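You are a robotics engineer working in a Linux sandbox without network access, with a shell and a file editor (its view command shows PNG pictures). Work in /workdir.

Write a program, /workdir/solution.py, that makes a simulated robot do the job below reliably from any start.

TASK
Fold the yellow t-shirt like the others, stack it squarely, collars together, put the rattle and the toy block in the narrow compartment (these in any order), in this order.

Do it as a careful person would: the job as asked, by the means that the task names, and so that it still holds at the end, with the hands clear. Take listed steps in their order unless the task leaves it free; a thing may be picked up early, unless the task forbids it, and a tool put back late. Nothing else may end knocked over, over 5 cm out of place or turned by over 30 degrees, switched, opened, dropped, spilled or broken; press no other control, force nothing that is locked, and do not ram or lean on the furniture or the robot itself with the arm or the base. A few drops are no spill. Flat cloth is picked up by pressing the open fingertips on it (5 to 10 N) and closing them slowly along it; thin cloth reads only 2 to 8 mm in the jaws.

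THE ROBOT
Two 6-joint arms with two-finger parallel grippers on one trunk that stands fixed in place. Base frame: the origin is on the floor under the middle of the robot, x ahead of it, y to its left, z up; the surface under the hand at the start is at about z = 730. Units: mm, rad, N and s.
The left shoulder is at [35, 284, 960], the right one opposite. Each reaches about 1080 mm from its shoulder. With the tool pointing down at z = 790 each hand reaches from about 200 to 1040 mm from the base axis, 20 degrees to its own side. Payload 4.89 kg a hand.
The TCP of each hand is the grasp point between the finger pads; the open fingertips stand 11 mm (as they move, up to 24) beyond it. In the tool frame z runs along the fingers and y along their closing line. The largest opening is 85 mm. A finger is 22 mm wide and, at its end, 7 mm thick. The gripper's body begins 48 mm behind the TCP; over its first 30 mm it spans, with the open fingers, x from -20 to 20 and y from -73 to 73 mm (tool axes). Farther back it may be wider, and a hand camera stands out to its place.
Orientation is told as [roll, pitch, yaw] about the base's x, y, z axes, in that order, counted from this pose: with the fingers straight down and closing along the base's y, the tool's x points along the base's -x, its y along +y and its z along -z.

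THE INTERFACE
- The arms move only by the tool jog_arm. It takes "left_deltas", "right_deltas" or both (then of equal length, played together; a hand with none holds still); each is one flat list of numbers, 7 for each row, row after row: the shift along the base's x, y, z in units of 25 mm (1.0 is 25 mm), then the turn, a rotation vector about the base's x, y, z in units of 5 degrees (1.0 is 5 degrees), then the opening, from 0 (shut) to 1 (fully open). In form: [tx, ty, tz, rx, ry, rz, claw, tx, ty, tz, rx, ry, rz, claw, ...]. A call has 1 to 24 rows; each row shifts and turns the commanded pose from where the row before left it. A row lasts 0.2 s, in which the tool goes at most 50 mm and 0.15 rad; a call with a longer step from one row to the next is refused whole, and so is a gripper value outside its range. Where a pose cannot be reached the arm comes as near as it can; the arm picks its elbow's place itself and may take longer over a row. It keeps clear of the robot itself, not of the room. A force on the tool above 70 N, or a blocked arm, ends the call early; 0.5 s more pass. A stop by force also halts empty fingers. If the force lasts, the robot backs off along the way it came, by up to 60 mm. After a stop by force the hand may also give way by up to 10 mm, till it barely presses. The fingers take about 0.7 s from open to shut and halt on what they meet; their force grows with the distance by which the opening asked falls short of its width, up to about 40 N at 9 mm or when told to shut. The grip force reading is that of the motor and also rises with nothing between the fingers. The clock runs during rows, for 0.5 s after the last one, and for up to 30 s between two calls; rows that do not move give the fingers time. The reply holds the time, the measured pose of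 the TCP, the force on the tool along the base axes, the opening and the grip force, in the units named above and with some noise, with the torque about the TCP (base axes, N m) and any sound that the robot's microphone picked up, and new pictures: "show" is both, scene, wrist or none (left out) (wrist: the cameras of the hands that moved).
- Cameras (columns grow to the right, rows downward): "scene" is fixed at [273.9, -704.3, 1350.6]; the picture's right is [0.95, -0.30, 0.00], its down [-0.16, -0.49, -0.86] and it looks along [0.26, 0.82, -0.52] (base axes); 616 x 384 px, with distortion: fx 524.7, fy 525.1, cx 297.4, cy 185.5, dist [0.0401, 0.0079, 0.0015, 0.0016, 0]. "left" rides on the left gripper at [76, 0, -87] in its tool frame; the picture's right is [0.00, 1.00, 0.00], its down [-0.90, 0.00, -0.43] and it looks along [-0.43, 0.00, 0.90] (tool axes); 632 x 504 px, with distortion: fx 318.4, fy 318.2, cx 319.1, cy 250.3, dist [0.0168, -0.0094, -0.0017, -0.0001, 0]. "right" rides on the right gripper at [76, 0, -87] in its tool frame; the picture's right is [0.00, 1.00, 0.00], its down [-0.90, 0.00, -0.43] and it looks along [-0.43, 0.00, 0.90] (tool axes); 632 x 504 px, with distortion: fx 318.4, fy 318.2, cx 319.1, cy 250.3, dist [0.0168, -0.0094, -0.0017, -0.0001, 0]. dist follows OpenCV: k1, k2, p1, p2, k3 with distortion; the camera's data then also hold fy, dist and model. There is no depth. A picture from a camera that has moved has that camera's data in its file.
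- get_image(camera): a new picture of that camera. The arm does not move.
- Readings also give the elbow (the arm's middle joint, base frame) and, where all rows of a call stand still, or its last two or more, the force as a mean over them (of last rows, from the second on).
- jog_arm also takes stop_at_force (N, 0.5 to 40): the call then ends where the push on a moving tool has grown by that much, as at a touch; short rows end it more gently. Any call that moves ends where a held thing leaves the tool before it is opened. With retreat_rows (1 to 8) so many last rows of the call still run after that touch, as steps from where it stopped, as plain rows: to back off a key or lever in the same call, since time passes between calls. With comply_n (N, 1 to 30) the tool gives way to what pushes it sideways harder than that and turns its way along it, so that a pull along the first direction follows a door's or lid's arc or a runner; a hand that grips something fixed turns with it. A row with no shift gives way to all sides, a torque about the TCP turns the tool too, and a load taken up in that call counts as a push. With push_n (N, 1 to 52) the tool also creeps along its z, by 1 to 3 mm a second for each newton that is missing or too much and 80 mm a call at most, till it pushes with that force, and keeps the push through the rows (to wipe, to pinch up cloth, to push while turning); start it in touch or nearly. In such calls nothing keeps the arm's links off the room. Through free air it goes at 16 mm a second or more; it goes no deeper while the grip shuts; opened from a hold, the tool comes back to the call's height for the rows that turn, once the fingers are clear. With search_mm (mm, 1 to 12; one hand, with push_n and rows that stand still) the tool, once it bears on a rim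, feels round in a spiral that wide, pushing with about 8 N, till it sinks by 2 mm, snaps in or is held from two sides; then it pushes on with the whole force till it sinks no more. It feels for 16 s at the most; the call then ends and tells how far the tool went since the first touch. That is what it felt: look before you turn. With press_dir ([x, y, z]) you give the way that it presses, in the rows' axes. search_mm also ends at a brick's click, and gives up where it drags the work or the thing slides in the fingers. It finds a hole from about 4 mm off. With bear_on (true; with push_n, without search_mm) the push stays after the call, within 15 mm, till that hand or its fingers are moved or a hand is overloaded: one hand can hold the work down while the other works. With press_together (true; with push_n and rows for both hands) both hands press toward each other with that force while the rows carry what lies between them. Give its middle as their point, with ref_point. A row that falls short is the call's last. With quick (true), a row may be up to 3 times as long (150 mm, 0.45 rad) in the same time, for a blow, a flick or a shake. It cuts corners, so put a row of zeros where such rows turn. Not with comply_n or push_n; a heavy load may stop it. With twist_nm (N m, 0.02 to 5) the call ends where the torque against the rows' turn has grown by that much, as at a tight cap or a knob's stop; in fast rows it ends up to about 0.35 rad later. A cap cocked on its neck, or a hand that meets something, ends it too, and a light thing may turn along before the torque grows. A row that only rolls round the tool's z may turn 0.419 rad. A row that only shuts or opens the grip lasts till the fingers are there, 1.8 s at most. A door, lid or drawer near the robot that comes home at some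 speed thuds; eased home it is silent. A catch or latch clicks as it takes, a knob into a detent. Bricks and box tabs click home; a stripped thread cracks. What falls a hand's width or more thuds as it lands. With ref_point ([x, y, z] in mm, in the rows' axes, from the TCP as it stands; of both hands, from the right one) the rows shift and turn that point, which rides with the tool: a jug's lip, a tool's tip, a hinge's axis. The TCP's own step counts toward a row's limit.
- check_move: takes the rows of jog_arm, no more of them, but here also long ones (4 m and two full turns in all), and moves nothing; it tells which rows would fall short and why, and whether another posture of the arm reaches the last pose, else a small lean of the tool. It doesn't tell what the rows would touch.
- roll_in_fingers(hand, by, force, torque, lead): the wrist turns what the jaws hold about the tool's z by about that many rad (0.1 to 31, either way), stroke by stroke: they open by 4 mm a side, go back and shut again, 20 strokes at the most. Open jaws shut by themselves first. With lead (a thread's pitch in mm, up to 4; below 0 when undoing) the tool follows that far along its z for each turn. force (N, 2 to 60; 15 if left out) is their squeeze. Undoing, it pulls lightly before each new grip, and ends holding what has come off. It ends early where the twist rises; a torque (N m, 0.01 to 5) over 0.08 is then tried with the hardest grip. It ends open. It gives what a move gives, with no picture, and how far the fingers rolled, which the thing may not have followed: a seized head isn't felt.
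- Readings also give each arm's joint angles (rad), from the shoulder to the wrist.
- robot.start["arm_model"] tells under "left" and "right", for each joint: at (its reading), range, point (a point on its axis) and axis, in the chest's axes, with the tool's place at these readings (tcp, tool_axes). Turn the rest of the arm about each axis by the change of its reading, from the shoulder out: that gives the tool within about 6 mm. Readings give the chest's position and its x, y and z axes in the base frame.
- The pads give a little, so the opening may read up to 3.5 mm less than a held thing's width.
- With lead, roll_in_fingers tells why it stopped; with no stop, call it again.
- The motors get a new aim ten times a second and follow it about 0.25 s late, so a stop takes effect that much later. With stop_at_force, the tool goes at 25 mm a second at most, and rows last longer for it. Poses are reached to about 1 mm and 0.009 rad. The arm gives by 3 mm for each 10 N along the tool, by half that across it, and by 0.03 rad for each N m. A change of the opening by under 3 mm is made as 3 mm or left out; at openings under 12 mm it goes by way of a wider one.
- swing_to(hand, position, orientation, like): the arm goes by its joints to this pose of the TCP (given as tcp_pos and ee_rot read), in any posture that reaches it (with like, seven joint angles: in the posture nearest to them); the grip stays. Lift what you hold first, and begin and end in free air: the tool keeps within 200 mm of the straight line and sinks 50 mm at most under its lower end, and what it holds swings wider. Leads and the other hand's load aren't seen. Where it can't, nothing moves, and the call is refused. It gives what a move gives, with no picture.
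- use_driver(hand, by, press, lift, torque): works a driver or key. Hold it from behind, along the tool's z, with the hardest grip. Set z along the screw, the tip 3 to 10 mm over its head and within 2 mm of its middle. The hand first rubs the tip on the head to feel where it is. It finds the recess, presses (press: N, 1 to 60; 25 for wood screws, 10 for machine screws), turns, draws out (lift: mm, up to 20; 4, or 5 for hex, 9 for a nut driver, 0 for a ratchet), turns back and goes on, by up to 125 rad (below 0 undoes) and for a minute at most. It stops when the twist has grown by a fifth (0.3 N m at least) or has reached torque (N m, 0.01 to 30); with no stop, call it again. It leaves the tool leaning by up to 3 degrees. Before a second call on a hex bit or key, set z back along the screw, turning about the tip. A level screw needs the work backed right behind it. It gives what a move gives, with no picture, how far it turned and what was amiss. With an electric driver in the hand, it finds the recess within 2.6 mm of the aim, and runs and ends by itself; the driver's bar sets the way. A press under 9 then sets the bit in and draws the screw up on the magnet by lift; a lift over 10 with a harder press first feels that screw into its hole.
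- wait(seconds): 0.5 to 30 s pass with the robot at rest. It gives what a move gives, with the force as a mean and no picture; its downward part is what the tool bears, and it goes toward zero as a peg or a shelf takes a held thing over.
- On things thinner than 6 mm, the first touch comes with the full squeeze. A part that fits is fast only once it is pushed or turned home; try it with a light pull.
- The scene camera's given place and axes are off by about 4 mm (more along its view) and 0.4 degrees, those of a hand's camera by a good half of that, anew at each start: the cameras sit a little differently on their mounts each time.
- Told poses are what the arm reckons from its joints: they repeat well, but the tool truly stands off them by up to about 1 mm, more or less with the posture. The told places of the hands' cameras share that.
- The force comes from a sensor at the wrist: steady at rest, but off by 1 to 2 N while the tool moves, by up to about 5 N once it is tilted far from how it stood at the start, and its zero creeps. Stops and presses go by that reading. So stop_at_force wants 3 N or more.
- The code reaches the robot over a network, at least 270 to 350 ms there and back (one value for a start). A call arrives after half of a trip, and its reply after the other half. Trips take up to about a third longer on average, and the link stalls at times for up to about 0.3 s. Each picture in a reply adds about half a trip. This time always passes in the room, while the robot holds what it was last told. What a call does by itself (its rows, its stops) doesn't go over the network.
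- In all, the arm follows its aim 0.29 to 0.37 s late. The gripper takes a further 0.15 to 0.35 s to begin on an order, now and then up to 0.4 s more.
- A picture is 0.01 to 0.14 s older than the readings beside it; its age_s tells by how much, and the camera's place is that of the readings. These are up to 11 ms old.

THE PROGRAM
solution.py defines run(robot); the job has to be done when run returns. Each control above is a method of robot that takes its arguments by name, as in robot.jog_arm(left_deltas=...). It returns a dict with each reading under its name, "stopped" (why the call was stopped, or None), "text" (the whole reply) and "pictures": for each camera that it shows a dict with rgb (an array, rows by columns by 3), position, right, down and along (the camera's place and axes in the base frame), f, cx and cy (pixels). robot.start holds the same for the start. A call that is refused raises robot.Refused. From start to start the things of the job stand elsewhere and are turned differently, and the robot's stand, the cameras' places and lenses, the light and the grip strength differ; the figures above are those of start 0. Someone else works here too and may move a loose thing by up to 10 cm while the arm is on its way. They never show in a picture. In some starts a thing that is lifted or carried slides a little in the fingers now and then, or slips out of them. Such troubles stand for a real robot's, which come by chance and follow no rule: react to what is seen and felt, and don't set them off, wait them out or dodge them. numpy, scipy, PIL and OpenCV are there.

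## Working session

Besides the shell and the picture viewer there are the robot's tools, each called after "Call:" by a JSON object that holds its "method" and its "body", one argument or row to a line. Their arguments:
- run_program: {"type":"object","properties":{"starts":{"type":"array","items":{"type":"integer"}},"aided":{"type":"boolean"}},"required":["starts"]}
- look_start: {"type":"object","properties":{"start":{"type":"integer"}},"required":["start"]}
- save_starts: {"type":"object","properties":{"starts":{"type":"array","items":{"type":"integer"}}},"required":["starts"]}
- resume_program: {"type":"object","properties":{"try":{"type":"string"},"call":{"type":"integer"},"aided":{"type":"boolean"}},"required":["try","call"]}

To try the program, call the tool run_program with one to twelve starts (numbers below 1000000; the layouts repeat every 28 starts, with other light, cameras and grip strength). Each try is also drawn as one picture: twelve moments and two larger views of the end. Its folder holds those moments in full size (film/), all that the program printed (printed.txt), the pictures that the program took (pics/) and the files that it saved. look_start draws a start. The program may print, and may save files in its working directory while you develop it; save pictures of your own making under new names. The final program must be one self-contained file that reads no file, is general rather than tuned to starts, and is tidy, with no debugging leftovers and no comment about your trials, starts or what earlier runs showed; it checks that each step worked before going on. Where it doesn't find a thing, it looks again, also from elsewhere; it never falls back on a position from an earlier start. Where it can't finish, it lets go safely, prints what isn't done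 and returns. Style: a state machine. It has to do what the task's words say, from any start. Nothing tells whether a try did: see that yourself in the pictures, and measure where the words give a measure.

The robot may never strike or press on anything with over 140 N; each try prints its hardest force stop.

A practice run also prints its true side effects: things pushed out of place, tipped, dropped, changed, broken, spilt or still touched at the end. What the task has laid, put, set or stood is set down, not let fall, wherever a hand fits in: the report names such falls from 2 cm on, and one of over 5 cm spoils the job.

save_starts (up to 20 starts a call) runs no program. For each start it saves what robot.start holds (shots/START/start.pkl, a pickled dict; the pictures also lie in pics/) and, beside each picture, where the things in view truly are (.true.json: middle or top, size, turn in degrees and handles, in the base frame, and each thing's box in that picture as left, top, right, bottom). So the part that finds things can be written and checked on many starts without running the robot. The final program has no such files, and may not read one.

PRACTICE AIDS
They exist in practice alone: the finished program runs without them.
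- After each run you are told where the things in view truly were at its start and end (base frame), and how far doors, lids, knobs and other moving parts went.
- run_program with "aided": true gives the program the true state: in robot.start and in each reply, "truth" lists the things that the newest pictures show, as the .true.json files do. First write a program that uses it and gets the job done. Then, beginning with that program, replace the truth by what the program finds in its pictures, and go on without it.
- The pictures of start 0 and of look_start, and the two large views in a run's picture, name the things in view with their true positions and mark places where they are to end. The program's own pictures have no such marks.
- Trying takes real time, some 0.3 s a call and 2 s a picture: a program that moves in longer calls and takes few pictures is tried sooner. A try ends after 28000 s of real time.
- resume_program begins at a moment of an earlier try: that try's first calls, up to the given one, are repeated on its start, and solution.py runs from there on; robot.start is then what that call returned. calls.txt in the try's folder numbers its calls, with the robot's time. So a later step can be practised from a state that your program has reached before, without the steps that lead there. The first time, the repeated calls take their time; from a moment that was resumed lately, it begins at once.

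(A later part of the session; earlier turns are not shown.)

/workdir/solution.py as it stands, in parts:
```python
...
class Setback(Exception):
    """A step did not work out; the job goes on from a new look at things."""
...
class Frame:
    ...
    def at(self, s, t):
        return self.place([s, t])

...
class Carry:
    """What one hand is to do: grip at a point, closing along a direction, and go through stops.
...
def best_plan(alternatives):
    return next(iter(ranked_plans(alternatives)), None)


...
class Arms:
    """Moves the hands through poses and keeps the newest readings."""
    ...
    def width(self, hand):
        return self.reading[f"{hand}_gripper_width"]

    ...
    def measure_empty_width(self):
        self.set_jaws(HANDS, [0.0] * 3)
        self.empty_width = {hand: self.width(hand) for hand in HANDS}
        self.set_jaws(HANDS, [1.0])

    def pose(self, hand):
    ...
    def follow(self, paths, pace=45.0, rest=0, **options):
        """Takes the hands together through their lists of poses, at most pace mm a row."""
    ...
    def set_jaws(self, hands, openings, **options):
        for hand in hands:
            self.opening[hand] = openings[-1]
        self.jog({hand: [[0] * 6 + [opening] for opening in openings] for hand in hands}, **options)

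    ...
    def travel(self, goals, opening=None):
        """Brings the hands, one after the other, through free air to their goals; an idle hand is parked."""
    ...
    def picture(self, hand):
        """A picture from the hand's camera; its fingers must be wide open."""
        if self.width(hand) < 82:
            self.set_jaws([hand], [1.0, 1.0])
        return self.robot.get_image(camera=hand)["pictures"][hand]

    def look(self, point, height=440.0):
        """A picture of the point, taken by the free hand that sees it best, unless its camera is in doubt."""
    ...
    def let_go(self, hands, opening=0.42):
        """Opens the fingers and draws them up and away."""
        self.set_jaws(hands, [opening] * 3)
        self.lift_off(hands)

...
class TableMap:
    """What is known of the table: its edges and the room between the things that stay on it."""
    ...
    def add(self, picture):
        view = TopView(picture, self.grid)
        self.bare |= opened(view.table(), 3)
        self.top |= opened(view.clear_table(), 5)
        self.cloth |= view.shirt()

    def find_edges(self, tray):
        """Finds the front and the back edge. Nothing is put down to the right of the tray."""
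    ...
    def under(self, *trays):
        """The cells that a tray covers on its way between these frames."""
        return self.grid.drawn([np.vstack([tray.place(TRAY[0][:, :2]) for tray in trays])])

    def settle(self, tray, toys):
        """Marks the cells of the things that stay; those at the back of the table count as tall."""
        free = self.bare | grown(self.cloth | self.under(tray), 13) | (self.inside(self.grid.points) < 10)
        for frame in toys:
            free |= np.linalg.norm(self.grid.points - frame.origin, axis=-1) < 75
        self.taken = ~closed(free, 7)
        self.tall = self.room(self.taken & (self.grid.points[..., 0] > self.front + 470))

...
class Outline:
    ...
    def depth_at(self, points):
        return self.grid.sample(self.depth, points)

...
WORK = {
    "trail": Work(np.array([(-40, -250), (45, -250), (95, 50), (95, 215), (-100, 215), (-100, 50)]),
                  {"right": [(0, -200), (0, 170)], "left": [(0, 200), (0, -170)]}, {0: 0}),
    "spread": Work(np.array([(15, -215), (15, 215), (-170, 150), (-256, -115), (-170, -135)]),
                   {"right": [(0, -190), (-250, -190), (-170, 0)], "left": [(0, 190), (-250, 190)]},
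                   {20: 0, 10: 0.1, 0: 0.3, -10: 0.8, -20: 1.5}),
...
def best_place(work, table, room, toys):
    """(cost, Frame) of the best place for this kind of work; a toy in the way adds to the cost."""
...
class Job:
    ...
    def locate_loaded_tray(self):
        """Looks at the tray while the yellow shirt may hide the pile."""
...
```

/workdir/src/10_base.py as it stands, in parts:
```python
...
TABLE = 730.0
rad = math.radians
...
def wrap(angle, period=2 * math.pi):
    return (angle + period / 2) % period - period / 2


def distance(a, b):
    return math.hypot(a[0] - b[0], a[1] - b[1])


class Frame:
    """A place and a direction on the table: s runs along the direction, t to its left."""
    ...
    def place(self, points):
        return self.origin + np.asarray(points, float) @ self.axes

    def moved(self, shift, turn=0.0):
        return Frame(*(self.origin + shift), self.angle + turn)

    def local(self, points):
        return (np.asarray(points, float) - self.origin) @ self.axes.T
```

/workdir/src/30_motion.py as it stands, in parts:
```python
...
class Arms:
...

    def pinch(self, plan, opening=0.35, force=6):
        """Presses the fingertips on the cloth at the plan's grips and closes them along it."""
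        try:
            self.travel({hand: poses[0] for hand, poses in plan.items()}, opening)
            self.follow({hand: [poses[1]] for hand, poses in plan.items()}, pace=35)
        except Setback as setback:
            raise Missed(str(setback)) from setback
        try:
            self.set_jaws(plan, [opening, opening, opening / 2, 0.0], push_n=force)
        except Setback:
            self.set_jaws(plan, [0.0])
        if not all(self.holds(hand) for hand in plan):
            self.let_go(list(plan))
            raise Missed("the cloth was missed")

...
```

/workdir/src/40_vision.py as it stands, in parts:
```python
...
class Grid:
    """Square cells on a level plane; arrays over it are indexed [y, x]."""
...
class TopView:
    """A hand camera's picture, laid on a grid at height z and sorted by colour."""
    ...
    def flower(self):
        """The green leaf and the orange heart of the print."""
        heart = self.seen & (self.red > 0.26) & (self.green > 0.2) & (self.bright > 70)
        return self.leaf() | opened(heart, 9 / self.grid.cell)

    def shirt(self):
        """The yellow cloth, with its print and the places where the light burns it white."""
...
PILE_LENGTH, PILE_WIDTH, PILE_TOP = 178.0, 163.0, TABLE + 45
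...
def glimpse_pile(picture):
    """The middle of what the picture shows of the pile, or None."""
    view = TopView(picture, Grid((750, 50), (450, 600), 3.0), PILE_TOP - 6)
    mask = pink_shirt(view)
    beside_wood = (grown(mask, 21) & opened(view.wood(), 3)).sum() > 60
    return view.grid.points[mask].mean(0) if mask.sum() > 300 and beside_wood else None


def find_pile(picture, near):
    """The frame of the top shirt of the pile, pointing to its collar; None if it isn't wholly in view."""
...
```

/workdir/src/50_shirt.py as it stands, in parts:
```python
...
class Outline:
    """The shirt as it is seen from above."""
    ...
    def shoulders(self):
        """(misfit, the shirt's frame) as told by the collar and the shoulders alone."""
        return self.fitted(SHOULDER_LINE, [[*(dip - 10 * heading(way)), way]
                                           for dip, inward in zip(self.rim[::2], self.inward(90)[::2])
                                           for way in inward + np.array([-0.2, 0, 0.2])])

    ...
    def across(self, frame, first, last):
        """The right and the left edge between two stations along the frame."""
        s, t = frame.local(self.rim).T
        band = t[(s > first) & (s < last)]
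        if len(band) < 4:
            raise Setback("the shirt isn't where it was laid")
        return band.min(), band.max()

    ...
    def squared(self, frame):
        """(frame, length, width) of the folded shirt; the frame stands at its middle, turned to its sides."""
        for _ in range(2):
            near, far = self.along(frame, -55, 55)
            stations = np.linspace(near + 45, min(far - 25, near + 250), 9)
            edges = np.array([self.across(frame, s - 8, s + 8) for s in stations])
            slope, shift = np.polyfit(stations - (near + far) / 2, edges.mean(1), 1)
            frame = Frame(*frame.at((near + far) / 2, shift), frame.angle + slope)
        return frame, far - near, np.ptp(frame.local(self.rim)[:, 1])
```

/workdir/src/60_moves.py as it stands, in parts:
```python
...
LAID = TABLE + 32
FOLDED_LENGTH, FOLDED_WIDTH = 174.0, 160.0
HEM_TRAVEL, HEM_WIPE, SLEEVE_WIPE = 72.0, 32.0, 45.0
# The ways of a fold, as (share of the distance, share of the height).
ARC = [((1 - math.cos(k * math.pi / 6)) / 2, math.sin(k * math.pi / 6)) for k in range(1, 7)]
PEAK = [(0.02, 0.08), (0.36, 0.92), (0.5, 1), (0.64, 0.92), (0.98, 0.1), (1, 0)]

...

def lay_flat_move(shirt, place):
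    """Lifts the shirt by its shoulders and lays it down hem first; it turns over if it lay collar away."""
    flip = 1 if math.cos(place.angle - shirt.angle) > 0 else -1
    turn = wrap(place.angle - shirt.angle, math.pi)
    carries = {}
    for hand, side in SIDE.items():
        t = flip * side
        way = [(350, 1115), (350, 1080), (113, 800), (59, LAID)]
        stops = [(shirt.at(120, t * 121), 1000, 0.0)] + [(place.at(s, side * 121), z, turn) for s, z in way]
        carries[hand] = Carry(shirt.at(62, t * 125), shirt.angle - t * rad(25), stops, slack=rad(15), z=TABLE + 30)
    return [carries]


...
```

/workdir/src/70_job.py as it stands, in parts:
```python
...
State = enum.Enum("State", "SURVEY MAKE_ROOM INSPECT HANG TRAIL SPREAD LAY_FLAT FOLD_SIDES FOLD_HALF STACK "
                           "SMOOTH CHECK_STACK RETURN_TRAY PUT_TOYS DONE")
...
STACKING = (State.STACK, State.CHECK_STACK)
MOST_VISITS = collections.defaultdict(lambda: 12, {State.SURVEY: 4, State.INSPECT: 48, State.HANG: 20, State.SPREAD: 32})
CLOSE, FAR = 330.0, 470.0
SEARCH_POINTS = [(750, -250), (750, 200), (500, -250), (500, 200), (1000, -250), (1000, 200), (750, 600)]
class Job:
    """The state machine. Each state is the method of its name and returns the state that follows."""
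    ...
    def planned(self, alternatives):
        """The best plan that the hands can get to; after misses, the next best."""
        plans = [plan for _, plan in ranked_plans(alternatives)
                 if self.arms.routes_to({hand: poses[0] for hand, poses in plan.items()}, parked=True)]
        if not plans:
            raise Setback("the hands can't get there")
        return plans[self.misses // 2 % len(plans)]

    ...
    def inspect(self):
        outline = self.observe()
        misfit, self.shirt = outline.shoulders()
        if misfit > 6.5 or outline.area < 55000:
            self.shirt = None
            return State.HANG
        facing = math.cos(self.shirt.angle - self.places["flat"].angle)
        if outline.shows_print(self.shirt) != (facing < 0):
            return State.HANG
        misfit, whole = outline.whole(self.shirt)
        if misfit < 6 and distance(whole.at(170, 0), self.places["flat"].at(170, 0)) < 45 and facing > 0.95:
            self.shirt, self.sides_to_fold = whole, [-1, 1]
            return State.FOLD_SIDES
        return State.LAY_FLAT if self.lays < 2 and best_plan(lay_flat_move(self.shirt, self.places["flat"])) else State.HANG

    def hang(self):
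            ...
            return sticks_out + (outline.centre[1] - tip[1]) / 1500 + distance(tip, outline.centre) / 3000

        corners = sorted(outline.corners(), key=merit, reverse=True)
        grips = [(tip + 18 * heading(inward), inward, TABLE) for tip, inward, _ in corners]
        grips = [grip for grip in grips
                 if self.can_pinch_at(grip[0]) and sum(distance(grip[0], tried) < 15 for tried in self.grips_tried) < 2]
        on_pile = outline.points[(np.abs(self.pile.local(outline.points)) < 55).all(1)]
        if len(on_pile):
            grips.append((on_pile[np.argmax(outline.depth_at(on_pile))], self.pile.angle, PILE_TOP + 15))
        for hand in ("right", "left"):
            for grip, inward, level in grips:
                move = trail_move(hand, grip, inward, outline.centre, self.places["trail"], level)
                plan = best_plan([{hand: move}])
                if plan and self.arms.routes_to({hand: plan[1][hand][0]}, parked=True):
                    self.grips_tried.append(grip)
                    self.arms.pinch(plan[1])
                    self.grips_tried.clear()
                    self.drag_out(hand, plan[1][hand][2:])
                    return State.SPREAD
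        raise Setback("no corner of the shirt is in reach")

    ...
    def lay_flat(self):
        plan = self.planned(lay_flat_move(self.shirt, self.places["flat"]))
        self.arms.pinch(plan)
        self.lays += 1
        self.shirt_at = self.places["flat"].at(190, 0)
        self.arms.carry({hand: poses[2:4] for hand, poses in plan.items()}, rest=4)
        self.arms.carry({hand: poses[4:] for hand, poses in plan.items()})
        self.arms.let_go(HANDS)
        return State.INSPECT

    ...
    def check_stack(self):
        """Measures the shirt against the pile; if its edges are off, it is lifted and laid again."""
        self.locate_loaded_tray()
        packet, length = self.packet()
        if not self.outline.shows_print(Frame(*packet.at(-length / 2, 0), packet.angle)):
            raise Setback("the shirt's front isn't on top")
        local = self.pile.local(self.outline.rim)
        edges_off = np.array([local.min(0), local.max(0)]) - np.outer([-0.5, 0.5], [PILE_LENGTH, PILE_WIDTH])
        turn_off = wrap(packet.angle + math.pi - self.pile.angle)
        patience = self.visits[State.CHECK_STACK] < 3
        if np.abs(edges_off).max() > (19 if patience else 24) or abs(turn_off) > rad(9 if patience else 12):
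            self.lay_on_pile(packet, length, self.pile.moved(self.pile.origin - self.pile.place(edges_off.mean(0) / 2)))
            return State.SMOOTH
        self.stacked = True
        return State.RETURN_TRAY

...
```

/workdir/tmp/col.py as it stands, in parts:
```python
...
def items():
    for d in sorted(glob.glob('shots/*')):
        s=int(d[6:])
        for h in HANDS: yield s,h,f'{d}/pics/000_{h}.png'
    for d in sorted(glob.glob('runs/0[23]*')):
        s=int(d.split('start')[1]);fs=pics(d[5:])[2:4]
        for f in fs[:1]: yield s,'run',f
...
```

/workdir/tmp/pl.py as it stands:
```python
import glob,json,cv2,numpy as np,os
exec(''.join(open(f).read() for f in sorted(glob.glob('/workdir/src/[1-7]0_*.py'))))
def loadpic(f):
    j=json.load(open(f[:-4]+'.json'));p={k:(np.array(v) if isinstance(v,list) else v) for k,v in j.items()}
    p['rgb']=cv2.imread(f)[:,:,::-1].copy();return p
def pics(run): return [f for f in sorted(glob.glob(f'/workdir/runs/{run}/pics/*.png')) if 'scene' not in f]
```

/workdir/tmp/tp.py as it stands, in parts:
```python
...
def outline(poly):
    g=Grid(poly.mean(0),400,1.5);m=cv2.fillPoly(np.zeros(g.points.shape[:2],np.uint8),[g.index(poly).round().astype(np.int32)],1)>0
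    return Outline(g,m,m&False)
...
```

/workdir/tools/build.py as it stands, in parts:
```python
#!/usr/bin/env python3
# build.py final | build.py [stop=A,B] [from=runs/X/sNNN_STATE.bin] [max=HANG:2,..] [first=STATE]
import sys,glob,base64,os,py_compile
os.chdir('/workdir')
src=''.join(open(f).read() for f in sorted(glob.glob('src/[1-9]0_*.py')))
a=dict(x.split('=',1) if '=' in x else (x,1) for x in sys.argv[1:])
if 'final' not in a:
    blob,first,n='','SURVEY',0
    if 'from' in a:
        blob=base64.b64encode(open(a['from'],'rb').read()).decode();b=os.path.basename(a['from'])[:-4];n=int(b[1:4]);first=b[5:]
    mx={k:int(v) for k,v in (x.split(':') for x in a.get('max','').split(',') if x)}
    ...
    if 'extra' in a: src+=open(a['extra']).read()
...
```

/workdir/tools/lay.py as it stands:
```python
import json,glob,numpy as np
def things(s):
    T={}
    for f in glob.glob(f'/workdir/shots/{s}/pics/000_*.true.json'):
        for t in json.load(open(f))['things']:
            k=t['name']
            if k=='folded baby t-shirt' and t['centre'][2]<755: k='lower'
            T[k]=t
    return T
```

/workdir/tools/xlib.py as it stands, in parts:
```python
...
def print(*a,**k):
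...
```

View /workdir/tmp/a.png

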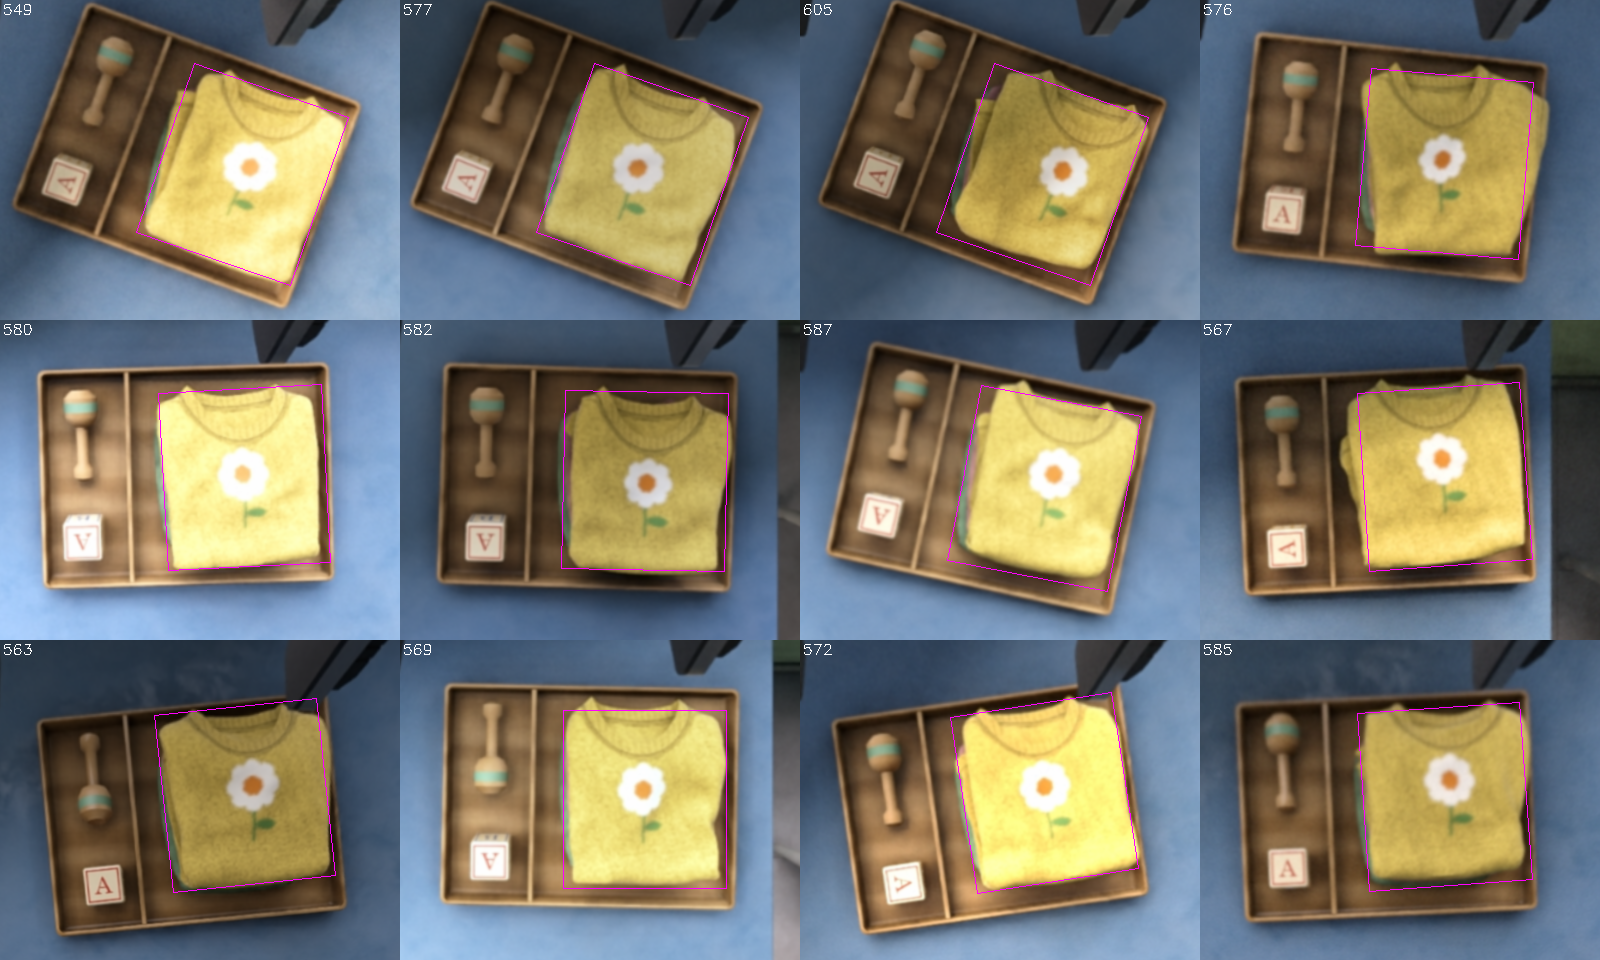

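View /workdir/tmp/b.png

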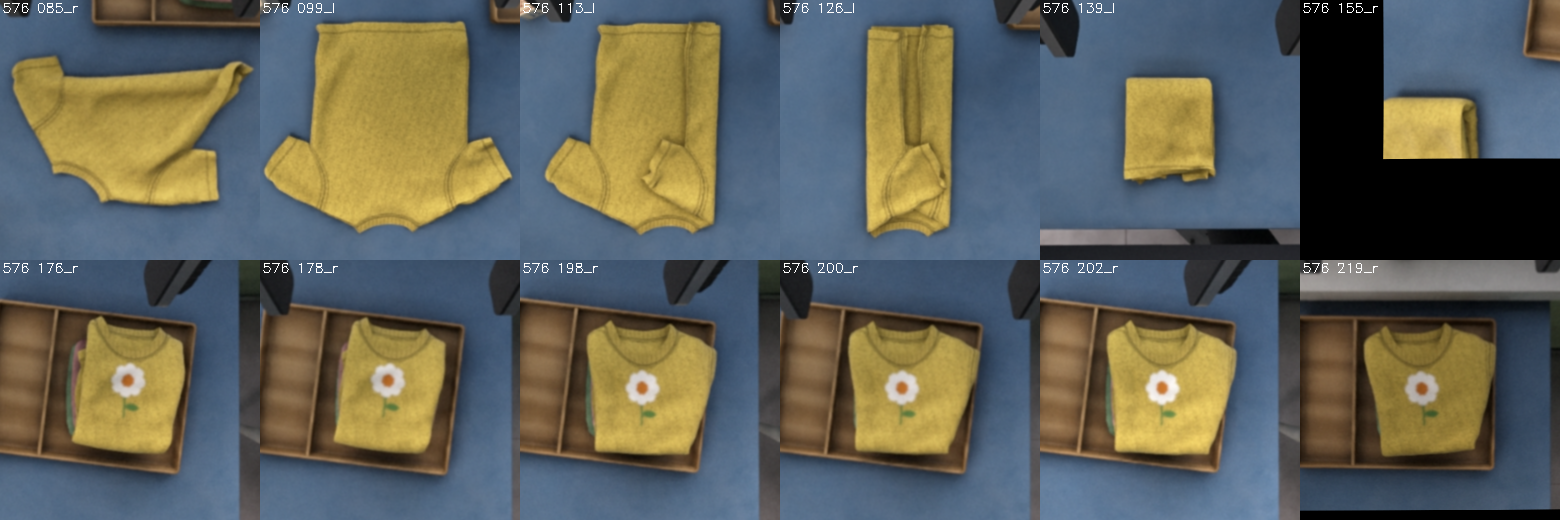

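```bash
cd /workdir && cat > tmp/m576.py <<'E'
exec(open('/workdir/tmp/pl.py').read())
pile=Frame(605,-182,rad(-5))
for n in ('155','178','200'):
    p=loadpic(glob.glob(f'/workdir/runs/053_start576/pics/{n}_*.png')[0])
    if n=='155':
        f=find_pile(p,pile.origin);print('pile',f.origin,math.degrees(f.angle));pile=f;continue
    g=Grid(pile.origin,300,1.5);v=TopView(p,g,PILE_TOP+12);o=Outline(g,v.shirt(),v.flower())
    f,L,W=o.squared(pile.moved(0,math.pi));loc=pile.local(o.rim)
    print(n,round(L),round(W),np.round(np.array([loc.min(0),loc.max(0)])-np.outer([-.5,.5],[178,163])).tolist(),round(math.degrees(wrap(f.angle+math.pi-pile.angle)),1))
E
python3 tmp/m576.py; sed -n '140,195p' runs/053_start576/calls.txt | awk '{printf "%s:%s%s ",$1,$2,($4=="get_image"?"*":"")}'; echo; cat tools/dev_tail.py | head -70
```

```text
pile [ 600.65422185 -185.80866642] -4.322563423172047
178 190 152 [[3.0, 2.0], [19.0, -3.0]] -7.0
200 195 195 [[-3.0, -21.0], [12.0, 10.0]] -2.4
140:419.1* 141:424.4 142:428.0 143:429.7 144:437.5 145:440.6 146:443.2 147:446.8 148:449.3 149:450.8 150:455.8 151:459.5 152:465.3 153:471.1 154:476.9 155:480.8 156:482.4 157:484.6 158:485.1* 159:486.9 160:487.3* 161:489.3 162:489.6* 163:493.2 164:497.4 165:497.8* 166:500.4 167:500.9* 168:505.0 169:506.4 170:508.6 171:510.4 172:515.4 173:517.5 174:519.1 175:523.9 176:527.1 177:527.5* 178:530.8 179:532.3 180:539.9 181:543.0 182:544.6 183:547.6 184:547.9* 185:551.1 186:552.8 187:555.2 188:557.5 189:559.1 190:562.0 191:562.4* 192:565.7 193:567.3 194:569.8 195:572.0 


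# ======== dev only
import pickle, zlib, base64, time, traceback, functools
np.set_printoptions(precision=2, suppress=True, linewidth=200)
_J = {}
def log(*a):
    with open('log.txt', 'a') as f: f.write(' '.join(str(v) for v in a) + '\n')
Frame.__repr__ = lambda f: 'F(%.0f %.0f %.0f)' % (*f.origin, math.degrees(f.angle))
def _short(v):
    if isinstance(v, tuple): return '(' + ' '.join(_short(x) for x in v) + ')'
    if isinstance(v, float): return '%.1f' % v
    return str(v)
def _spy(cls, name, args=False):
    f = getattr(cls, name)
    def g(*a, **k):
        r = f(*a, **k); log('   ', name, _short(a[1:]) if args else '', _short(r)); return r
    setattr(cls, name, g)
for _n in ('shoulders', 'whole', 'squared', 'shows_print'): _spy(Outline, _n)
def _pp(p): return '[%.0f %.0f %.0f y%.0f l%.0f]' % (*p[:3], math.degrees(p[3]), math.degrees(math.hypot(*p[4:])))
_bp = Job.planned
def _planned(self, alt):
    p = _bp(self, alt)
    for h, ps in p.items(): log('    plan', h, *[_pp(q) for q in ps[1:]])
    return p
Job.planned = _planned
_pin = Arms.pinch
def _pinch(self, plan, *a, **k):
    try: _pin(self, plan, *a, **k)
    finally: log('    pinch', *[h + _pp(self.pose(h)) + ' w%.1f' % self.width(h) for h in plan])
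Arms.pinch = _pinch
_car = Arms.carry
def _carry(self, paths, *a, **k):
    try: _car(self, paths, *a, **k)
    finally: log('    carry', *[h + _pp(self.pose(h)) + ' w%.1f' % self.width(h) for h in paths])
Arms.carry = _carry
_obs = Job.observe
def _observe(self, *a, **k):
    o = _obs(self, *a, **k); log('    outline', o.centre.round(), 'area %.0f' % o.area, 'pic', _J['robot'].npic)
    pic = _J['robot'].pic; g = Grid(o.centre, 260, 1.3); v = TopView(pic, g, self.shirt_level + 3)
    im = v.rgb.astype(np.uint8)[:, :, ::-1].copy()
    for p in g.index(o.rim[::4]).round().astype(int): cv2.circle(im, tuple(int(x) for x in p), 0, (0, 0, 255))
    cv2.imwrite('o%02d_%s.png' % (len(_J.setdefault('obs', [])), _J['state']), im.transpose(1, 0, 2)[::-1, ::-1]); _J['obs'].append(1)
    return o
Job.observe = _observe
def _dump(job):
    def conv(v):
        if isinstance(v, Frame): return ('F', *v.origin, v.angle)
        if isinstance(v, Outline): return ('O', v.grid.corner, v.grid.cell, v.mask)
        if isinstance(v, TableMap): return ('T', v.bare, v.cloth, v.taken, v.front, v.back, v.right)
        if isinstance(v, dict): return {k: conv(x) for k, x in v.items()}
        return v
    return zlib.compress(pickle.dumps({k: conv(v) for k, v in job.__dict__.items() if k not in ('arms', 'visits')}))
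def _load(job, blob):
    def conv(v):
        if isinstance(v, dict): return {k: conv(x) for k, x in v.items()}
        if isinstance(v, tuple) and isinstance(v[0], str):
            if v[0] == 'F': return Frame(*v[1:])
            if v[0] == 'O':
                half = v[3].shape[0] * v[2] / 2
                return Outline(Grid(v[1] + half, half, v[2]), v[3], v[3] & False)
            t = TableMap(); t.bare, t.cloth, t.taken, t.front, t.back, t.right = v[1:]
            if t.front: t.tall = t.room(t.taken & (t.grid.points[..., 0] > t.front + 470))
            return t
        return v
    job.__dict__.update(conv(pickle.loads(zlib.decompress(blob))))
class _Stop(BaseException): pass
def _wrap(st):
    name = st.name.lower(); f = getattr(Job, name)
    def g(self):
```

```bash
cd /workdir && python3 tools/build.py final && cat >> solution.py <<'E'


def run(robot):
    a=Arms(robot);a.measure_empty_width();print(a.empty_width)
    g=Grid((740,-180),300,1.5);v=TopView(a.picture("right"),g,PILE_TOP+3);o=Outline(g,v.shirt(),v.flower())
    f,L,W=o.squared(Frame(*o.centre,math.pi));print(f.origin,f.angle,L,W)
    deep=o.points[np.argmax(o.depth_at(o.points))]
    for p,z,op,force in ((deep,820,.35,6),(deep,809,.35,6),(deep,809,.45,7),(deep+(0,25),809,.6,7),(f.at(L/2-12,0),809,.35,6),(f.at(L/2-12,45),820,.35,6),(f.at(-L/2+25,-55),809,.35,6)):
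        plan=best_plan([{"right":Carry(p,f.angle,[],slack=rad(45),z=z)}])[1]
        a.travel({"right":plan["right"][0]},op);a.follow({"right":[plan["right"][1]]},pace=35)
        f0=a.reading["right_contact_force"][2]
        try: a.set_jaws(plan,[op,op,op/2,0.0],push_n=force)
        except Setback as s: print(s)
        print(np.round(p),z,op,force,'f0',f0,'->',a.pose("right").round(2),a.width("right"),a.reading["right_contact_force"])
        a.let_go(["right"])
E
```

```text
(no output)
```

Call:
{"method": "resume_program", "body": {
  "try": "053_start576",
  "call": 177
}}

```text
start 576: the program ran to its end; ended at 626 s after 38 calls; force stops 0; side effects: gift tray was pushed out of place; picture: runs/054_start576/film.png
truly, at the start (base frame, mm): baby t-shirt middle [323.0, -119.0, 753.0], its own corners (two of the hem, then the upper outer ends) [[378.0, -69.0, 765.0], [361.0, -220.0, 732.0], [225.0, -121.0, 731.0], [363.0, -48.0, 757.0]], the middle of its top edge [376.0, -58.0, 732.0], 26% lying open; rattle middle [626.0, 160.0, 748.0], turned -4.0 degrees; narrow compartment top [621.0, -19.0, 735.0], turned -98.0 degrees; toy block middle [581.0, 311.0, 750.0], turned -66.0 degrees; square plate middle [550.0, 590.0, 738.0], turned -90.0 degrees; folded baby t-shirt middle [601.0, -180.0, 765.0], turned -97.0 degrees; folded baby t-shirt middle [598.0, -182.0, 745.0], turned -99.0 degrees; leaflet middle [779.0, 690.0, 863.0], turned -90.0 degrees; gift tray middle [606.0, -128.0, 743.0], turned -98.0 degrees; boxwood sprig middle [543.0, 740.0, 798.0], turned -90.0 degrees; pink spray rose middle [545.0, 803.0, 801.0], turned -90.0 degrees; billy button flower middle [490.0, 773.0, 769.0], turned -90.0 degrees;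 napkin middle [313.0, 598.0, 748.0], its own corners [[339.0, 619.0, 731.0], [376.0, 553.0, 769.0], [311.0, 561.0, 781.0], [296.0, 687.0, 731.0]], 15% lying open
truly, at the end (base frame, mm): baby t-shirt middle [724.0, -187.0, 787.0], its own corners (two of the hem, then the upper outer ends) [[774.0, -146.0, 777.0], [790.0, -242.0, 782.0], [791.0, -217.0, 782.0], [774.0, -218.0, 782.0]], the middle of its top edge [803.0, -170.0, 777.0], 31% lying open; rattle middle [714.0, 166.0, 748.0], turned -5.0 degrees; narrow compartment top [724.0, -21.0, 735.0], turned -91.0 degrees; toy block middle [640.0, 414.0, 750.0], turned -66.0 degrees; folded baby t-shirt middle [724.0, -182.0, 765.0], turned -90.0 degrees; folded baby t-shirt middle [721.0, -180.0, 745.0], turned -92.0 degrees; gift tray middle [722.0, -131.0, 743.0], turned -91.0 degrees; napkin middle [313.0, 598.0, 748.0], its own corners [[339.0, 619.0, 731.0], [376.0, 553.0, 769.0], [311.0, 561.0, 781.0], [296.0, 687.0, 731.0]], 15% lying open; walnut block middle [385.0, 808.0, 745.0], turned -90.0 degrees; square plate middle [550.0, 590.0, 738.0], turned -90.0 degrees
{'left': 0.0, 'right': 0.0}
[ 724.51986326 -189.34757504] 3.1267270703259085 198.34208431051536 197.99254610751498
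[ 724. -190.] 820 0.35 6 f0 0.6 -> [ 724.   -190.2   804.9     1.55   -0.     -0.  ] 0.0 [0.7, 0.0, 6.2]
[ 724. -190.] 809 0.35 6 f0 0.6 -> [ 724.3  -190.    805.      1.56    0.      0.  ] 2.3 [-0.1, 1.7, 5.8]
[ 724. -190.] 809 0.45 7 f0 1.0 -> [ 724.5  -190.1   804.7     1.56    0.     -0.  ] 3.3 [-0.3, -0.7, 7.2]
[ 724. -166.] 809 0.6 7 f0 0.4 -> [ 7.238e+02 -1.654e+02  8.059e+02  1.560e+00  1.000e-02 -0.000e+00] 5.6 [-0.8, 0.7, 6.9]
[ 637. -188.] 809 0.35 6 f0 0.5 -> [ 637.8  -187.6   802.6     1.56   -0.     -0.  ] 2.0 [-2.0, 0.3, 5.6]
[ 637. -233.] 820 0.35 6 f0 0.1 -> [ 637.4  -232.6   812.8     1.55   -0.     -0.  ] 0.0 [-1.1, 1.3, 0.0]
[ 800. -135.] 809 0.35 6 f0 0.4 -> [ 800.4  -135.2   800.9     1.56    0.     -0.  ] 2.0 [-1.5, -0.5, 6.6]
```

```bash
cd /workdir && python3 - <<'E'
import glob
files={p:open(p).read() for p in glob.glob('/workdir/src/[1-9]0_*.py')}
def sub(a,b):
    hit=[p for p,s in files.items() if a in s]
    assert len(hit)==1 and files[hit[0]].count(a)==1,a
    files[hit[0]]=files[hit[0]].replace(a,b)
sub('''    def pinch(self, plan, opening=0.35, force=6):
        """Presses the fingertips on the cloth at the plan's grips and closes them along it."""
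''','''    def pinch(self, plan, opening=0.35, force=6, by_feel=False):
        """Presses the fingertips on the cloth at the plan's grips, or where they meet it, and closes them along it."""
        touch = {"stop_at_force": 4} if by_feel else {}
''')
sub('''            self.follow({hand: [poses[1]] for hand, poses in plan.items()}, pace=35)
''','''            self.follow({hand: [poses[1]] for hand, poses in plan.items()}, pace=35, **touch)
''')
sub("self.pile.angle, PILE_TOP + 15))","self.pile.angle, PILE_TOP - 20))")
sub('''                    self.arms.pinch(plan[1])
''','''                    self.arms.pinch(plan[1], by_feel=level > TABLE)
''')
sub('''        patience = self.visits[State.CHECK_STACK] < 3
        if np.abs(edges_off).max() > (19 if patience else 24) or abs(turn_off) > rad(9 if patience else 12):
''','''        if np.abs(edges_off).max() > 23 or abs(turn_off) > rad(11):
''')
sub('''        return frame, far - near, np.ptp(frame.local(self.rim)[:, 1])
''','''        return frame, far - near, np.ptp(frame.local(self.rim)[:, 1])

    def bulge(self, frame, length):
        """How far anything sticks out from the sides of the folded shirt."""
        edges = np.array([self.across(frame, s - 3, s + 3) for s in np.arange(25 - length / 2, length / 2 - 8, 4)])
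        return ((edges - np.median(edges, 0)) * [-1, 1]).max()
''')
for p,s in files.items(): open(p,'w').write(s)
E
cat > tmp/bul.py <<'E'
import sys
exec(open('/workdir/tmp/pl.py').read())
out=[]
for r in sys.argv[1:]:
  for d in sorted(glob.glob(f'/workdir/runs/{r}_start*')):
    fs=pics(d.split('/')[-1]);pile=None;res=[]
    for f in fs[8:]:
        p=loadpic(f);gl=glimpse_pile(p) if not res else None
        if gl is not None:
            q=find_pile(p,gl)
            if q: pile=q;continue
        if pile is None: continue
        g=Grid(pile.origin,200,1.5);v=TopView(p,g,PILE_TOP+12);m=v.shirt()
        if m.sum()*2.25<20000 or distance(g.points[m].mean(0),pile.origin)>40: continue
        o=Outline(g,m,v.flower());fr,L,W=o.squared(pile.moved(0,math.pi));res.append((L,W,o.bulge(fr,L)))
        if len(res)==2: break
    if res: out.append(d[-3:]+':%.0fx%.0f/%.0f'%res[-1])
print(' '.join(out))
E
python3 tmp/bul.py 049 050 051 053
```

```text
504:186x165/5 505:192x167/3 506:181x159/4 507:190x164/2 508:185x169/5 509:188x161/6 510:189x162/4 511:182x161/4 520:180x150/4 521:186x148/3 524:184x166/5 526:195x172/8 512:182x158/3 513:196x153/4 514:185x176/7 515:185x155/2 516:190x167/5 517:182x158/6 518:185x154/6 519:184x151/4 522:183x157/6 523:186x153/7 525:186x158/3 527:188x166/6 528:187x178/11 529:187x173/6 530:186x166/8 531:185x157/8 533:183x148/3 534:183x161/2 542:189x156/6 546:186x169/8 548:184x157/3 551:178x158/5 554:191x173/5 549:188x173/6 563:183x169/6 567:191x180/9 569:186x158/5 572:186x162/3 576:189x152/5 577:188x163/4 580:184x160/4 582:184x165/5 585:184x169/6 587:184x161/8 605:185x173/10
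```

```bash
cd /workdir && python3 - <<'E'
p='/workdir/src/70_job.py';s=open(p).read()
a='''            raise Setback("the shirt's front isn't on top")
'''
assert s.count(a)==1
s=s.replace(a,a+'''        if self.outline.bulge(packet, length) > 15:
            raise Setback("something sticks out of the folded shirt")
''')
open(p,'w').write(s)
E
cat > tmp/e5.py <<'E'


def run(robot):
    job=Job(robot);job.arms.measure_empty_width()
    t=TableMap();job.table=t
    job.tray=Frame(722,-131,rad(-1));job.tray_home=Frame(606,-128,rad(-8));job.pile=Frame(724,-182,0)
    pics_=[job.arms.look(job.tray_home.origin+s,FAR) for s in ((70,0),(-200, 100), (200, 300), (-200, 560), (200, 560))]
    for p in pics_: t.add(p)
    t.find_edges(job.tray_home);job.toys={"rattle":Frame(714,166,rad(-5)),"toy block":Frame(640,414,rad(-66))}
    t.settle(job.tray,job.toys.values());t.cloth[:]=False
    job.shirt_at,job.shirt_level=job.pile.origin,PILE_TOP
    job.visits[State.MAKE_ROOM]=1;job.visits[State.SPREAD]=1
    job.run(State.MAKE_ROOM)
E
python3 tools/build.py final && cp solution.py bak/final_1815.py && cat tmp/e5.py >> solution.py
```

```text
(no output)
```

Call:
{"method": "resume_program", "body": {
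  "try": "053_start576",
  "call": 177
}}

```text
start 576: the program ran to its end; ended at 2178 s after 479 calls; force stops 0; side effects: none; picture: runs/055_start576/film.png
truly, at the start (base frame, mm): baby t-shirt middle [323.0, -119.0, 753.0], its own corners (two of the hem, then the upper outer ends) [[378.0, -69.0, 765.0], [361.0, -220.0, 732.0], [225.0, -121.0, 731.0], [363.0, -48.0, 757.0]], the middle of its top edge [376.0, -58.0, 732.0], 26% lying open; rattle middle [626.0, 160.0, 748.0], turned -4.0 degrees; narrow compartment top [621.0, -19.0, 735.0], turned -98.0 degrees; toy block middle [581.0, 311.0, 750.0], turned -66.0 degrees; square plate middle [550.0, 590.0, 738.0], turned -90.0 degrees; folded baby t-shirt middle [601.0, -180.0, 765.0], turned -97.0 degrees; folded baby t-shirt middle [598.0, -182.0, 745.0], turned -99.0 degrees; leaflet middle [779.0, 690.0, 863.0], turned -90.0 degrees; gift tray middle [606.0, -128.0, 743.0], turned -98.0 degrees; boxwood sprig middle [543.0, 740.0, 798.0], turned -90.0 degrees; pink spray rose middle [545.0, 803.0, 801.0], turned -90.0 degrees; billy button flower middle [490.0, 773.0, 769.0], turned -90.0 degrees; napkin middle [313.0, 598.0, 748.0], its own corners [[339.0, 619.0, 731.0], [376.0, 553.0, 769.0], [311.0, 561.0, 781.0], [296.0, 687.0, 731.0]], 15% lying open
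truly, at the end (base frame, mm): baby t-shirt middle [432.0, -32.0, 737.0], its own corners (two of the hem, then the upper outer ends) [[373.0, -57.0, 742.0], [464.0, -232.0, 748.0], [267.0, -93.0, 738.0], [506.0, 144.0, 736.0]], the middle of its top edge [372.0, 87.0, 732.0], 62% lying open; rattle middle [668.0, -28.0, 753.0], turned 82.0 degrees; narrow compartment top [625.0, -20.0, 735.0], turned -97.0 degrees; toy block middle [557.0, -15.0, 755.0], turned -97.0 degrees; billy button flower middle [490.0, 773.0, 769.0], turned -90.0 degrees; walnut block middle [385.0, 808.0, 745.0], turned -90.0 degrees; stem vase middle [490.0, 838.0, 770.0], turned -90.0 degrees; stem rack middle [515.0, 808.0, 745.0], turned -90.0 degrees; square plate middle [550.0, 590.0, 738.0], turned -90.0 degrees; folded baby t-shirt middle [608.0, -181.0, 765.0], turned -96.0 degrees; folded baby t-shirt middle [605.0, -183.0, 745.0], turned -98.0 degrees
Setback in SPREAD: the shirt doesn't trail from the hand.
Not done: folding and stacking the shirt
```

```bash
cd /workdir && python3 tools/build.py final; cat > tmp/seq3.py <<'E'
import sys
exec(open('/workdir/tmp/pl.py').read())
ims=[]
r,first,n=sys.argv[1].split(':')
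for f in pics(r):
    if int(f.split('/')[-1][:3])<int(first) or len(ims)>=int(n): continue
    p=loadpic(f);v=TopView(p,Grid((600,50),(450,650),4.0));m=v.shirt()
    if m.sum()<600: continue
    c=v.grid.points[m].mean(0);v=TopView(p,Grid(c,280,3.5),TABLE+5)
    g=Grid(c,480,1.5);w=TopView(p,g,TABLE+3);o=Outline(g,w.shirt(),w.flower());mis,fr=o.shoulders()
    im=np.ascontiguousarray(v.rgb.astype(np.uint8)[...,::-1].transpose(1,0,2)[::-1,::-1]);cv2.putText(im,f.split('/')[-1][:5]+' %.1f %.0fk'%(mis,o.area/1000),(2,12),0,0.42,(255,255,255),1);ims.append(im)
while len(ims)%10: ims.append(ims[0]*0)
cv2.imwrite('/workdir/tmp/b.png',np.vstack([np.hstack(ims[i:i+10]) for i in range(0,len(ims),10)]))
E
python3 tmp/seq3.py 055_start576:10:50
```

```text
(no output)
```

View /workdir/tmp/b.png

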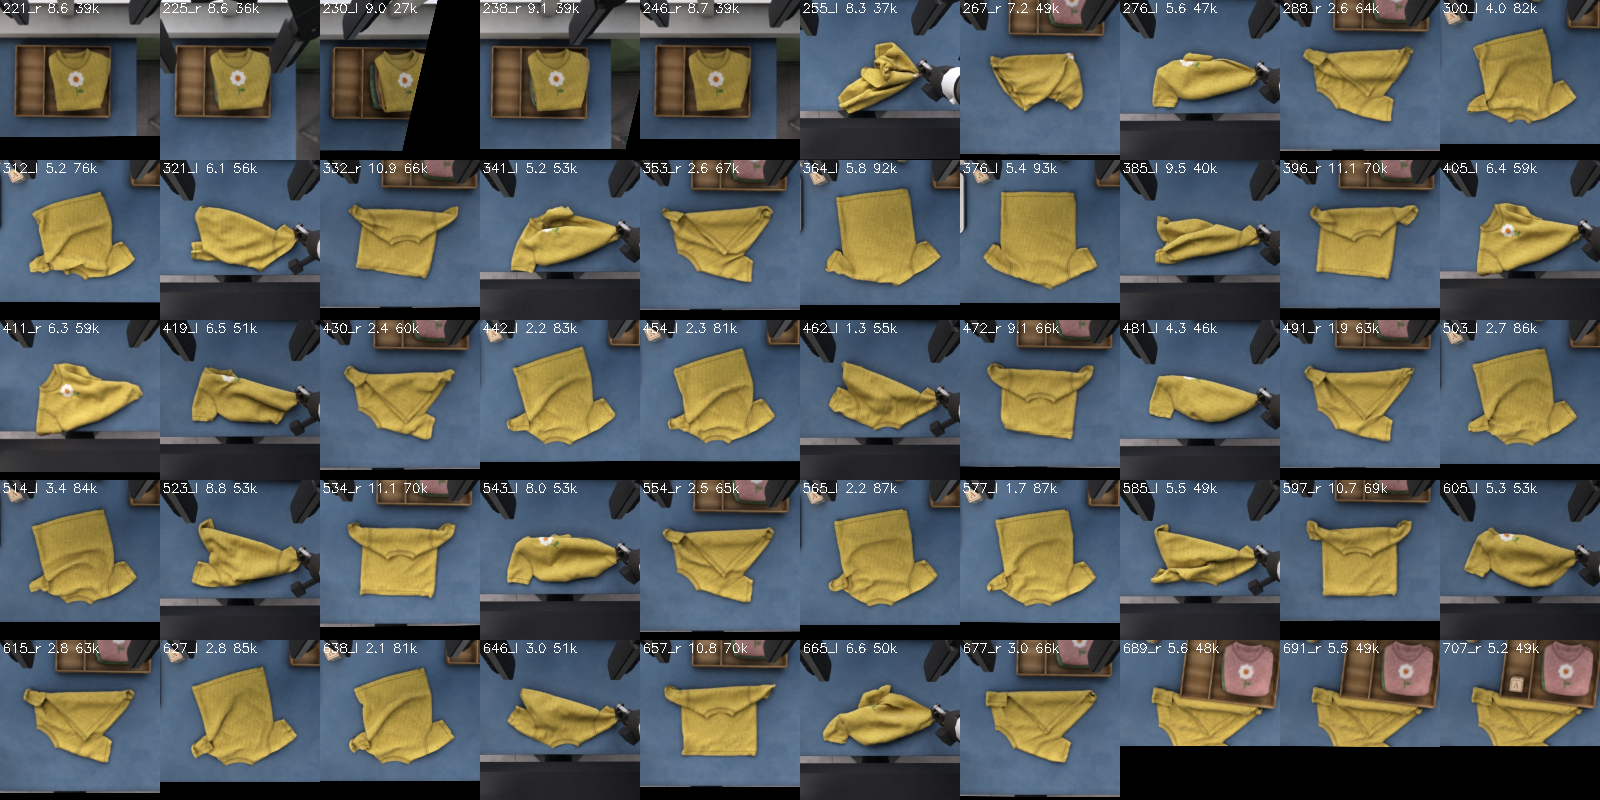

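```bash
cd /workdir && python3 - <<'E'
import glob
files={p:open(p).read() for p in glob.glob('/workdir/src/[1-9]0_*.py')}
def sub(a,b):
    hit=[p for p,s in files.items() if a in s]
    assert len(hit)==1 and files[hit[0]].count(a)==1,a
    files[hit[0]]=files[hit[0]].replace(a,b)
sub('''def lay_flat_move(shirt, place):
    """Lifts the shirt by its shoulders and lays it down hem first; it turns over if it lay collar away."""
''','''def lay_flat_move(shirt, place, grip):
    """Lifts the shirt by its shoulders and lays it down hem first; it turns over if it lay collar away."""
    down, out = grip
''')
sub('''        way = [(350, 1115), (350, 1080), (113, 800), (59, LAID)]
        stops = [(shirt.at(120, t * 121), 1000, 0.0)] + [(place.at(s, side * 121), z, turn) for s, z in way]
        carries[hand] = Carry(shirt.at(62, t * 125), shirt.angle - t * rad(25), stops, slack=rad(15), z=TABLE + 30)
''','''        way = [(350, 1177 - down), (350, 1142 - down), (down + 51, 800), (down - 3, LAID)]
        stops = [(shirt.at(120, t * (out - 4)), 1000, 0.0)] + [(place.at(s, side * (out - 4)), z, turn) for s, z in way]
        carries[hand] = Carry(shirt.at(down, t * out), shirt.angle - t * rad(25), stops, slack=rad(15), z=TABLE + 30)
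''')
sub('''HEM_TRAVEL, HEM_WIPE, SLEEVE_WIPE = 72.0, 32.0, 45.0
''','''HEM_TRAVEL, HEM_WIPE, SLEEVE_WIPE = 72.0, 32.0, 45.0
# Where the shoulders are taken for one lay after the other; a grip near the collar lets a bunched sleeve fall free.
LAY_GRIPS = [(62, 125), (62, 125), (42, 85), (62, 125)]
''')
sub('''        return State.LAY_FLAT if self.lays < 2 and best_plan(lay_flat_move(self.shirt, self.places["flat"])) else State.HANG
''','''        if self.lays < len(LAY_GRIPS) and best_plan(lay_flat_move(self.shirt, self.places["flat"], LAY_GRIPS[self.lays])):
            return State.LAY_FLAT
        return State.HANG
''')
sub('''self.planned(lay_flat_move(self.shirt, self.places["flat"]))''','''self.planned(lay_flat_move(self.shirt, self.places["flat"], LAY_GRIPS[self.lays]))''')
sub('''MOST_VISITS = collections.defaultdict(lambda: 12, {State.SURVEY: 4, State.INSPECT: 48, State.HANG: 20, State.SPREAD: 32})
''','''MOST_VISITS = collections.defaultdict(lambda: 12, {State.SURVEY: 4, State.INSPECT: 48, State.HANG: 20, State.SPREAD: 32,
                                                   State.LAY_FLAT: 20})
''')
for p,s in files.items(): open(p,'w').write(s)
E
grep -n get_image runs/055_start576/calls.txt | awk '{print $1}' | cut -d: -f2 | sed -n '38,58p' | tr '\n' ' '; echo; ls runs/055_start576/pics | grep png | head -22 | tr '\n' ' '; grep -n "get_image" runs/055_start576/calls.txt | wc -l; head -2 runs/055_start576/calls.txt; sed -n '176,182p' runs/055_start576/calls.txt; grep -n "lay_flat_move" tmp/tp.py
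```

```text
250 261 269 280 288 299 310 321 329 340 348 354 361 372 383 394 402 412 420 430 441 
221_right.png 225_right.png 228_left.png 230_left.png 232_left.png 234_left.png 238_right.png 241_left.png 243_left.png 246_right.png 255_left.png 267_right.png 276_left.png 288_right.png 300_left.png 312_left.png 321_left.png 332_right.png 341_left.png 353_right.png 364_left.png 376_left.png 83
1 2.2 s jog_arm
2 4.5 s jog_arm
176 527.1 s jog_arm
177 527.5 s get_image
178 530.3 s jog_arm
179 532.3 s jog_arm
180 534.2 s jog_arm
181 534.6 s get_image
182 537.8 s jog_arm
43:        j.o+=' lay '+c(best_plan(lay_flat_move(G,W)))
```

```bash
cd /workdir && awk '$1>177 && $4=="get_image"{print $1}' runs/055_start576/calls.txt | sed -n '14,17p' | tr '\n' ' '; sed -i 's/lay_flat_move(G,W)/lay_flat_move(G,W,LAY_GRIPS[0]))+c(best_plan(lay_flat_move(G,W,LAY_GRIPS[2])/' tmp/tp.py; sed -n 43p tmp/tp.py; timeout 500 python3 tmp/tp.py 2>&1 | grep -o "lay [^ ]*" | tr '\n' ' '
cat > tmp/e5.py <<'E'


def run(robot):
    job=Job(robot);job.arms.measure_empty_width()
    t=TableMap();job.table=t
    job.tray=Frame(722,-131,rad(-1));job.tray_home=Frame(606,-128,rad(-8));job.pile=Frame(724,-182,0)
    pics_=[job.arms.look(job.tray_home.origin+s,FAR) for s in ((70,0),(-200, 100), (200, 300), (-200, 560), (200, 560))]
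    for p in pics_: t.add(p)
    t.find_edges(job.tray_home);job.toys={"rattle":Frame(714,166,rad(-5)),"toy block":Frame(640,414,rad(-66))}
    job.shirt_at,job.shirt_level=t.grid.points[t.cloth].mean(0),TABLE
    job.locate_loaded_tray();t.settle(job.tray,job.toys.values())
    room=t.room(t.taken|t.under(job.tray))
    job.places={k:best_place(w,t,room,job.toys.values())[1] for k,w in WORK.items()}
    job.lays=2;state=State.INSPECT
    while state in (State.INSPECT,State.LAY_FLAT):
        state=getattr(job,state.name.lower())();print(state)
E
python3 tools/build.py final && cp solution.py bak/final_1950.py && cat tmp/e5.py >> solution.py
```

```text
250 261 269 280         j.o+=' lay '+c(best_plan(lay_flat_move(G,W,LAY_GRIPS[0]))+c(best_plan(lay_flat_move(G,W,LAY_GRIPS[2])))
lay '+c(best_plan(lay_flat_move(G,W,LAY_GRIPS[0]))+c(best_plan(lay_flat_move(G,W,LAY_GRIPS[2]))) 
```

```bash
cd /workdir && sed -i "43s/.*/        j.o+=' lay '+c(best_plan(lay_flat_move(G,W,LAY_GRIPS[0])))+'\/'+c(best_plan(lay_flat_move(G,W,LAY_GRIPS[2])))/" tmp/tp.py; timeout 500 python3 tmp/tp.py 2>&1 | grep -o "lay [^ ]*" | tr '\n' ' '
```

```text
lay 0.1/0.1 lay 0.9/1.4 lay 0.1/0.1 lay 0.4/0.7 lay 0.1/0.4 lay 0.4/0.6 lay 0.1/0.1 lay 0.1/0.1 lay 0.1/0.3 lay 0.1/0.1 lay 1.0/1.4 lay 0.1/0.1 lay 0.1/0.1 lay 0.4/0.6 lay 0.1/0.1 lay 0.1/0.1 lay 0.1/0.1 lay 0.5/0.2 lay 0.1/0.1 lay 1.0/1.3 lay 0.1/0.1 lay 0.1/0.1 lay 0.2/0.2 lay 0.1/0.1 lay 0.1/0.1 lay 0.1/0.1 lay 0.1/0.1 lay 0.2/0.5 
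```

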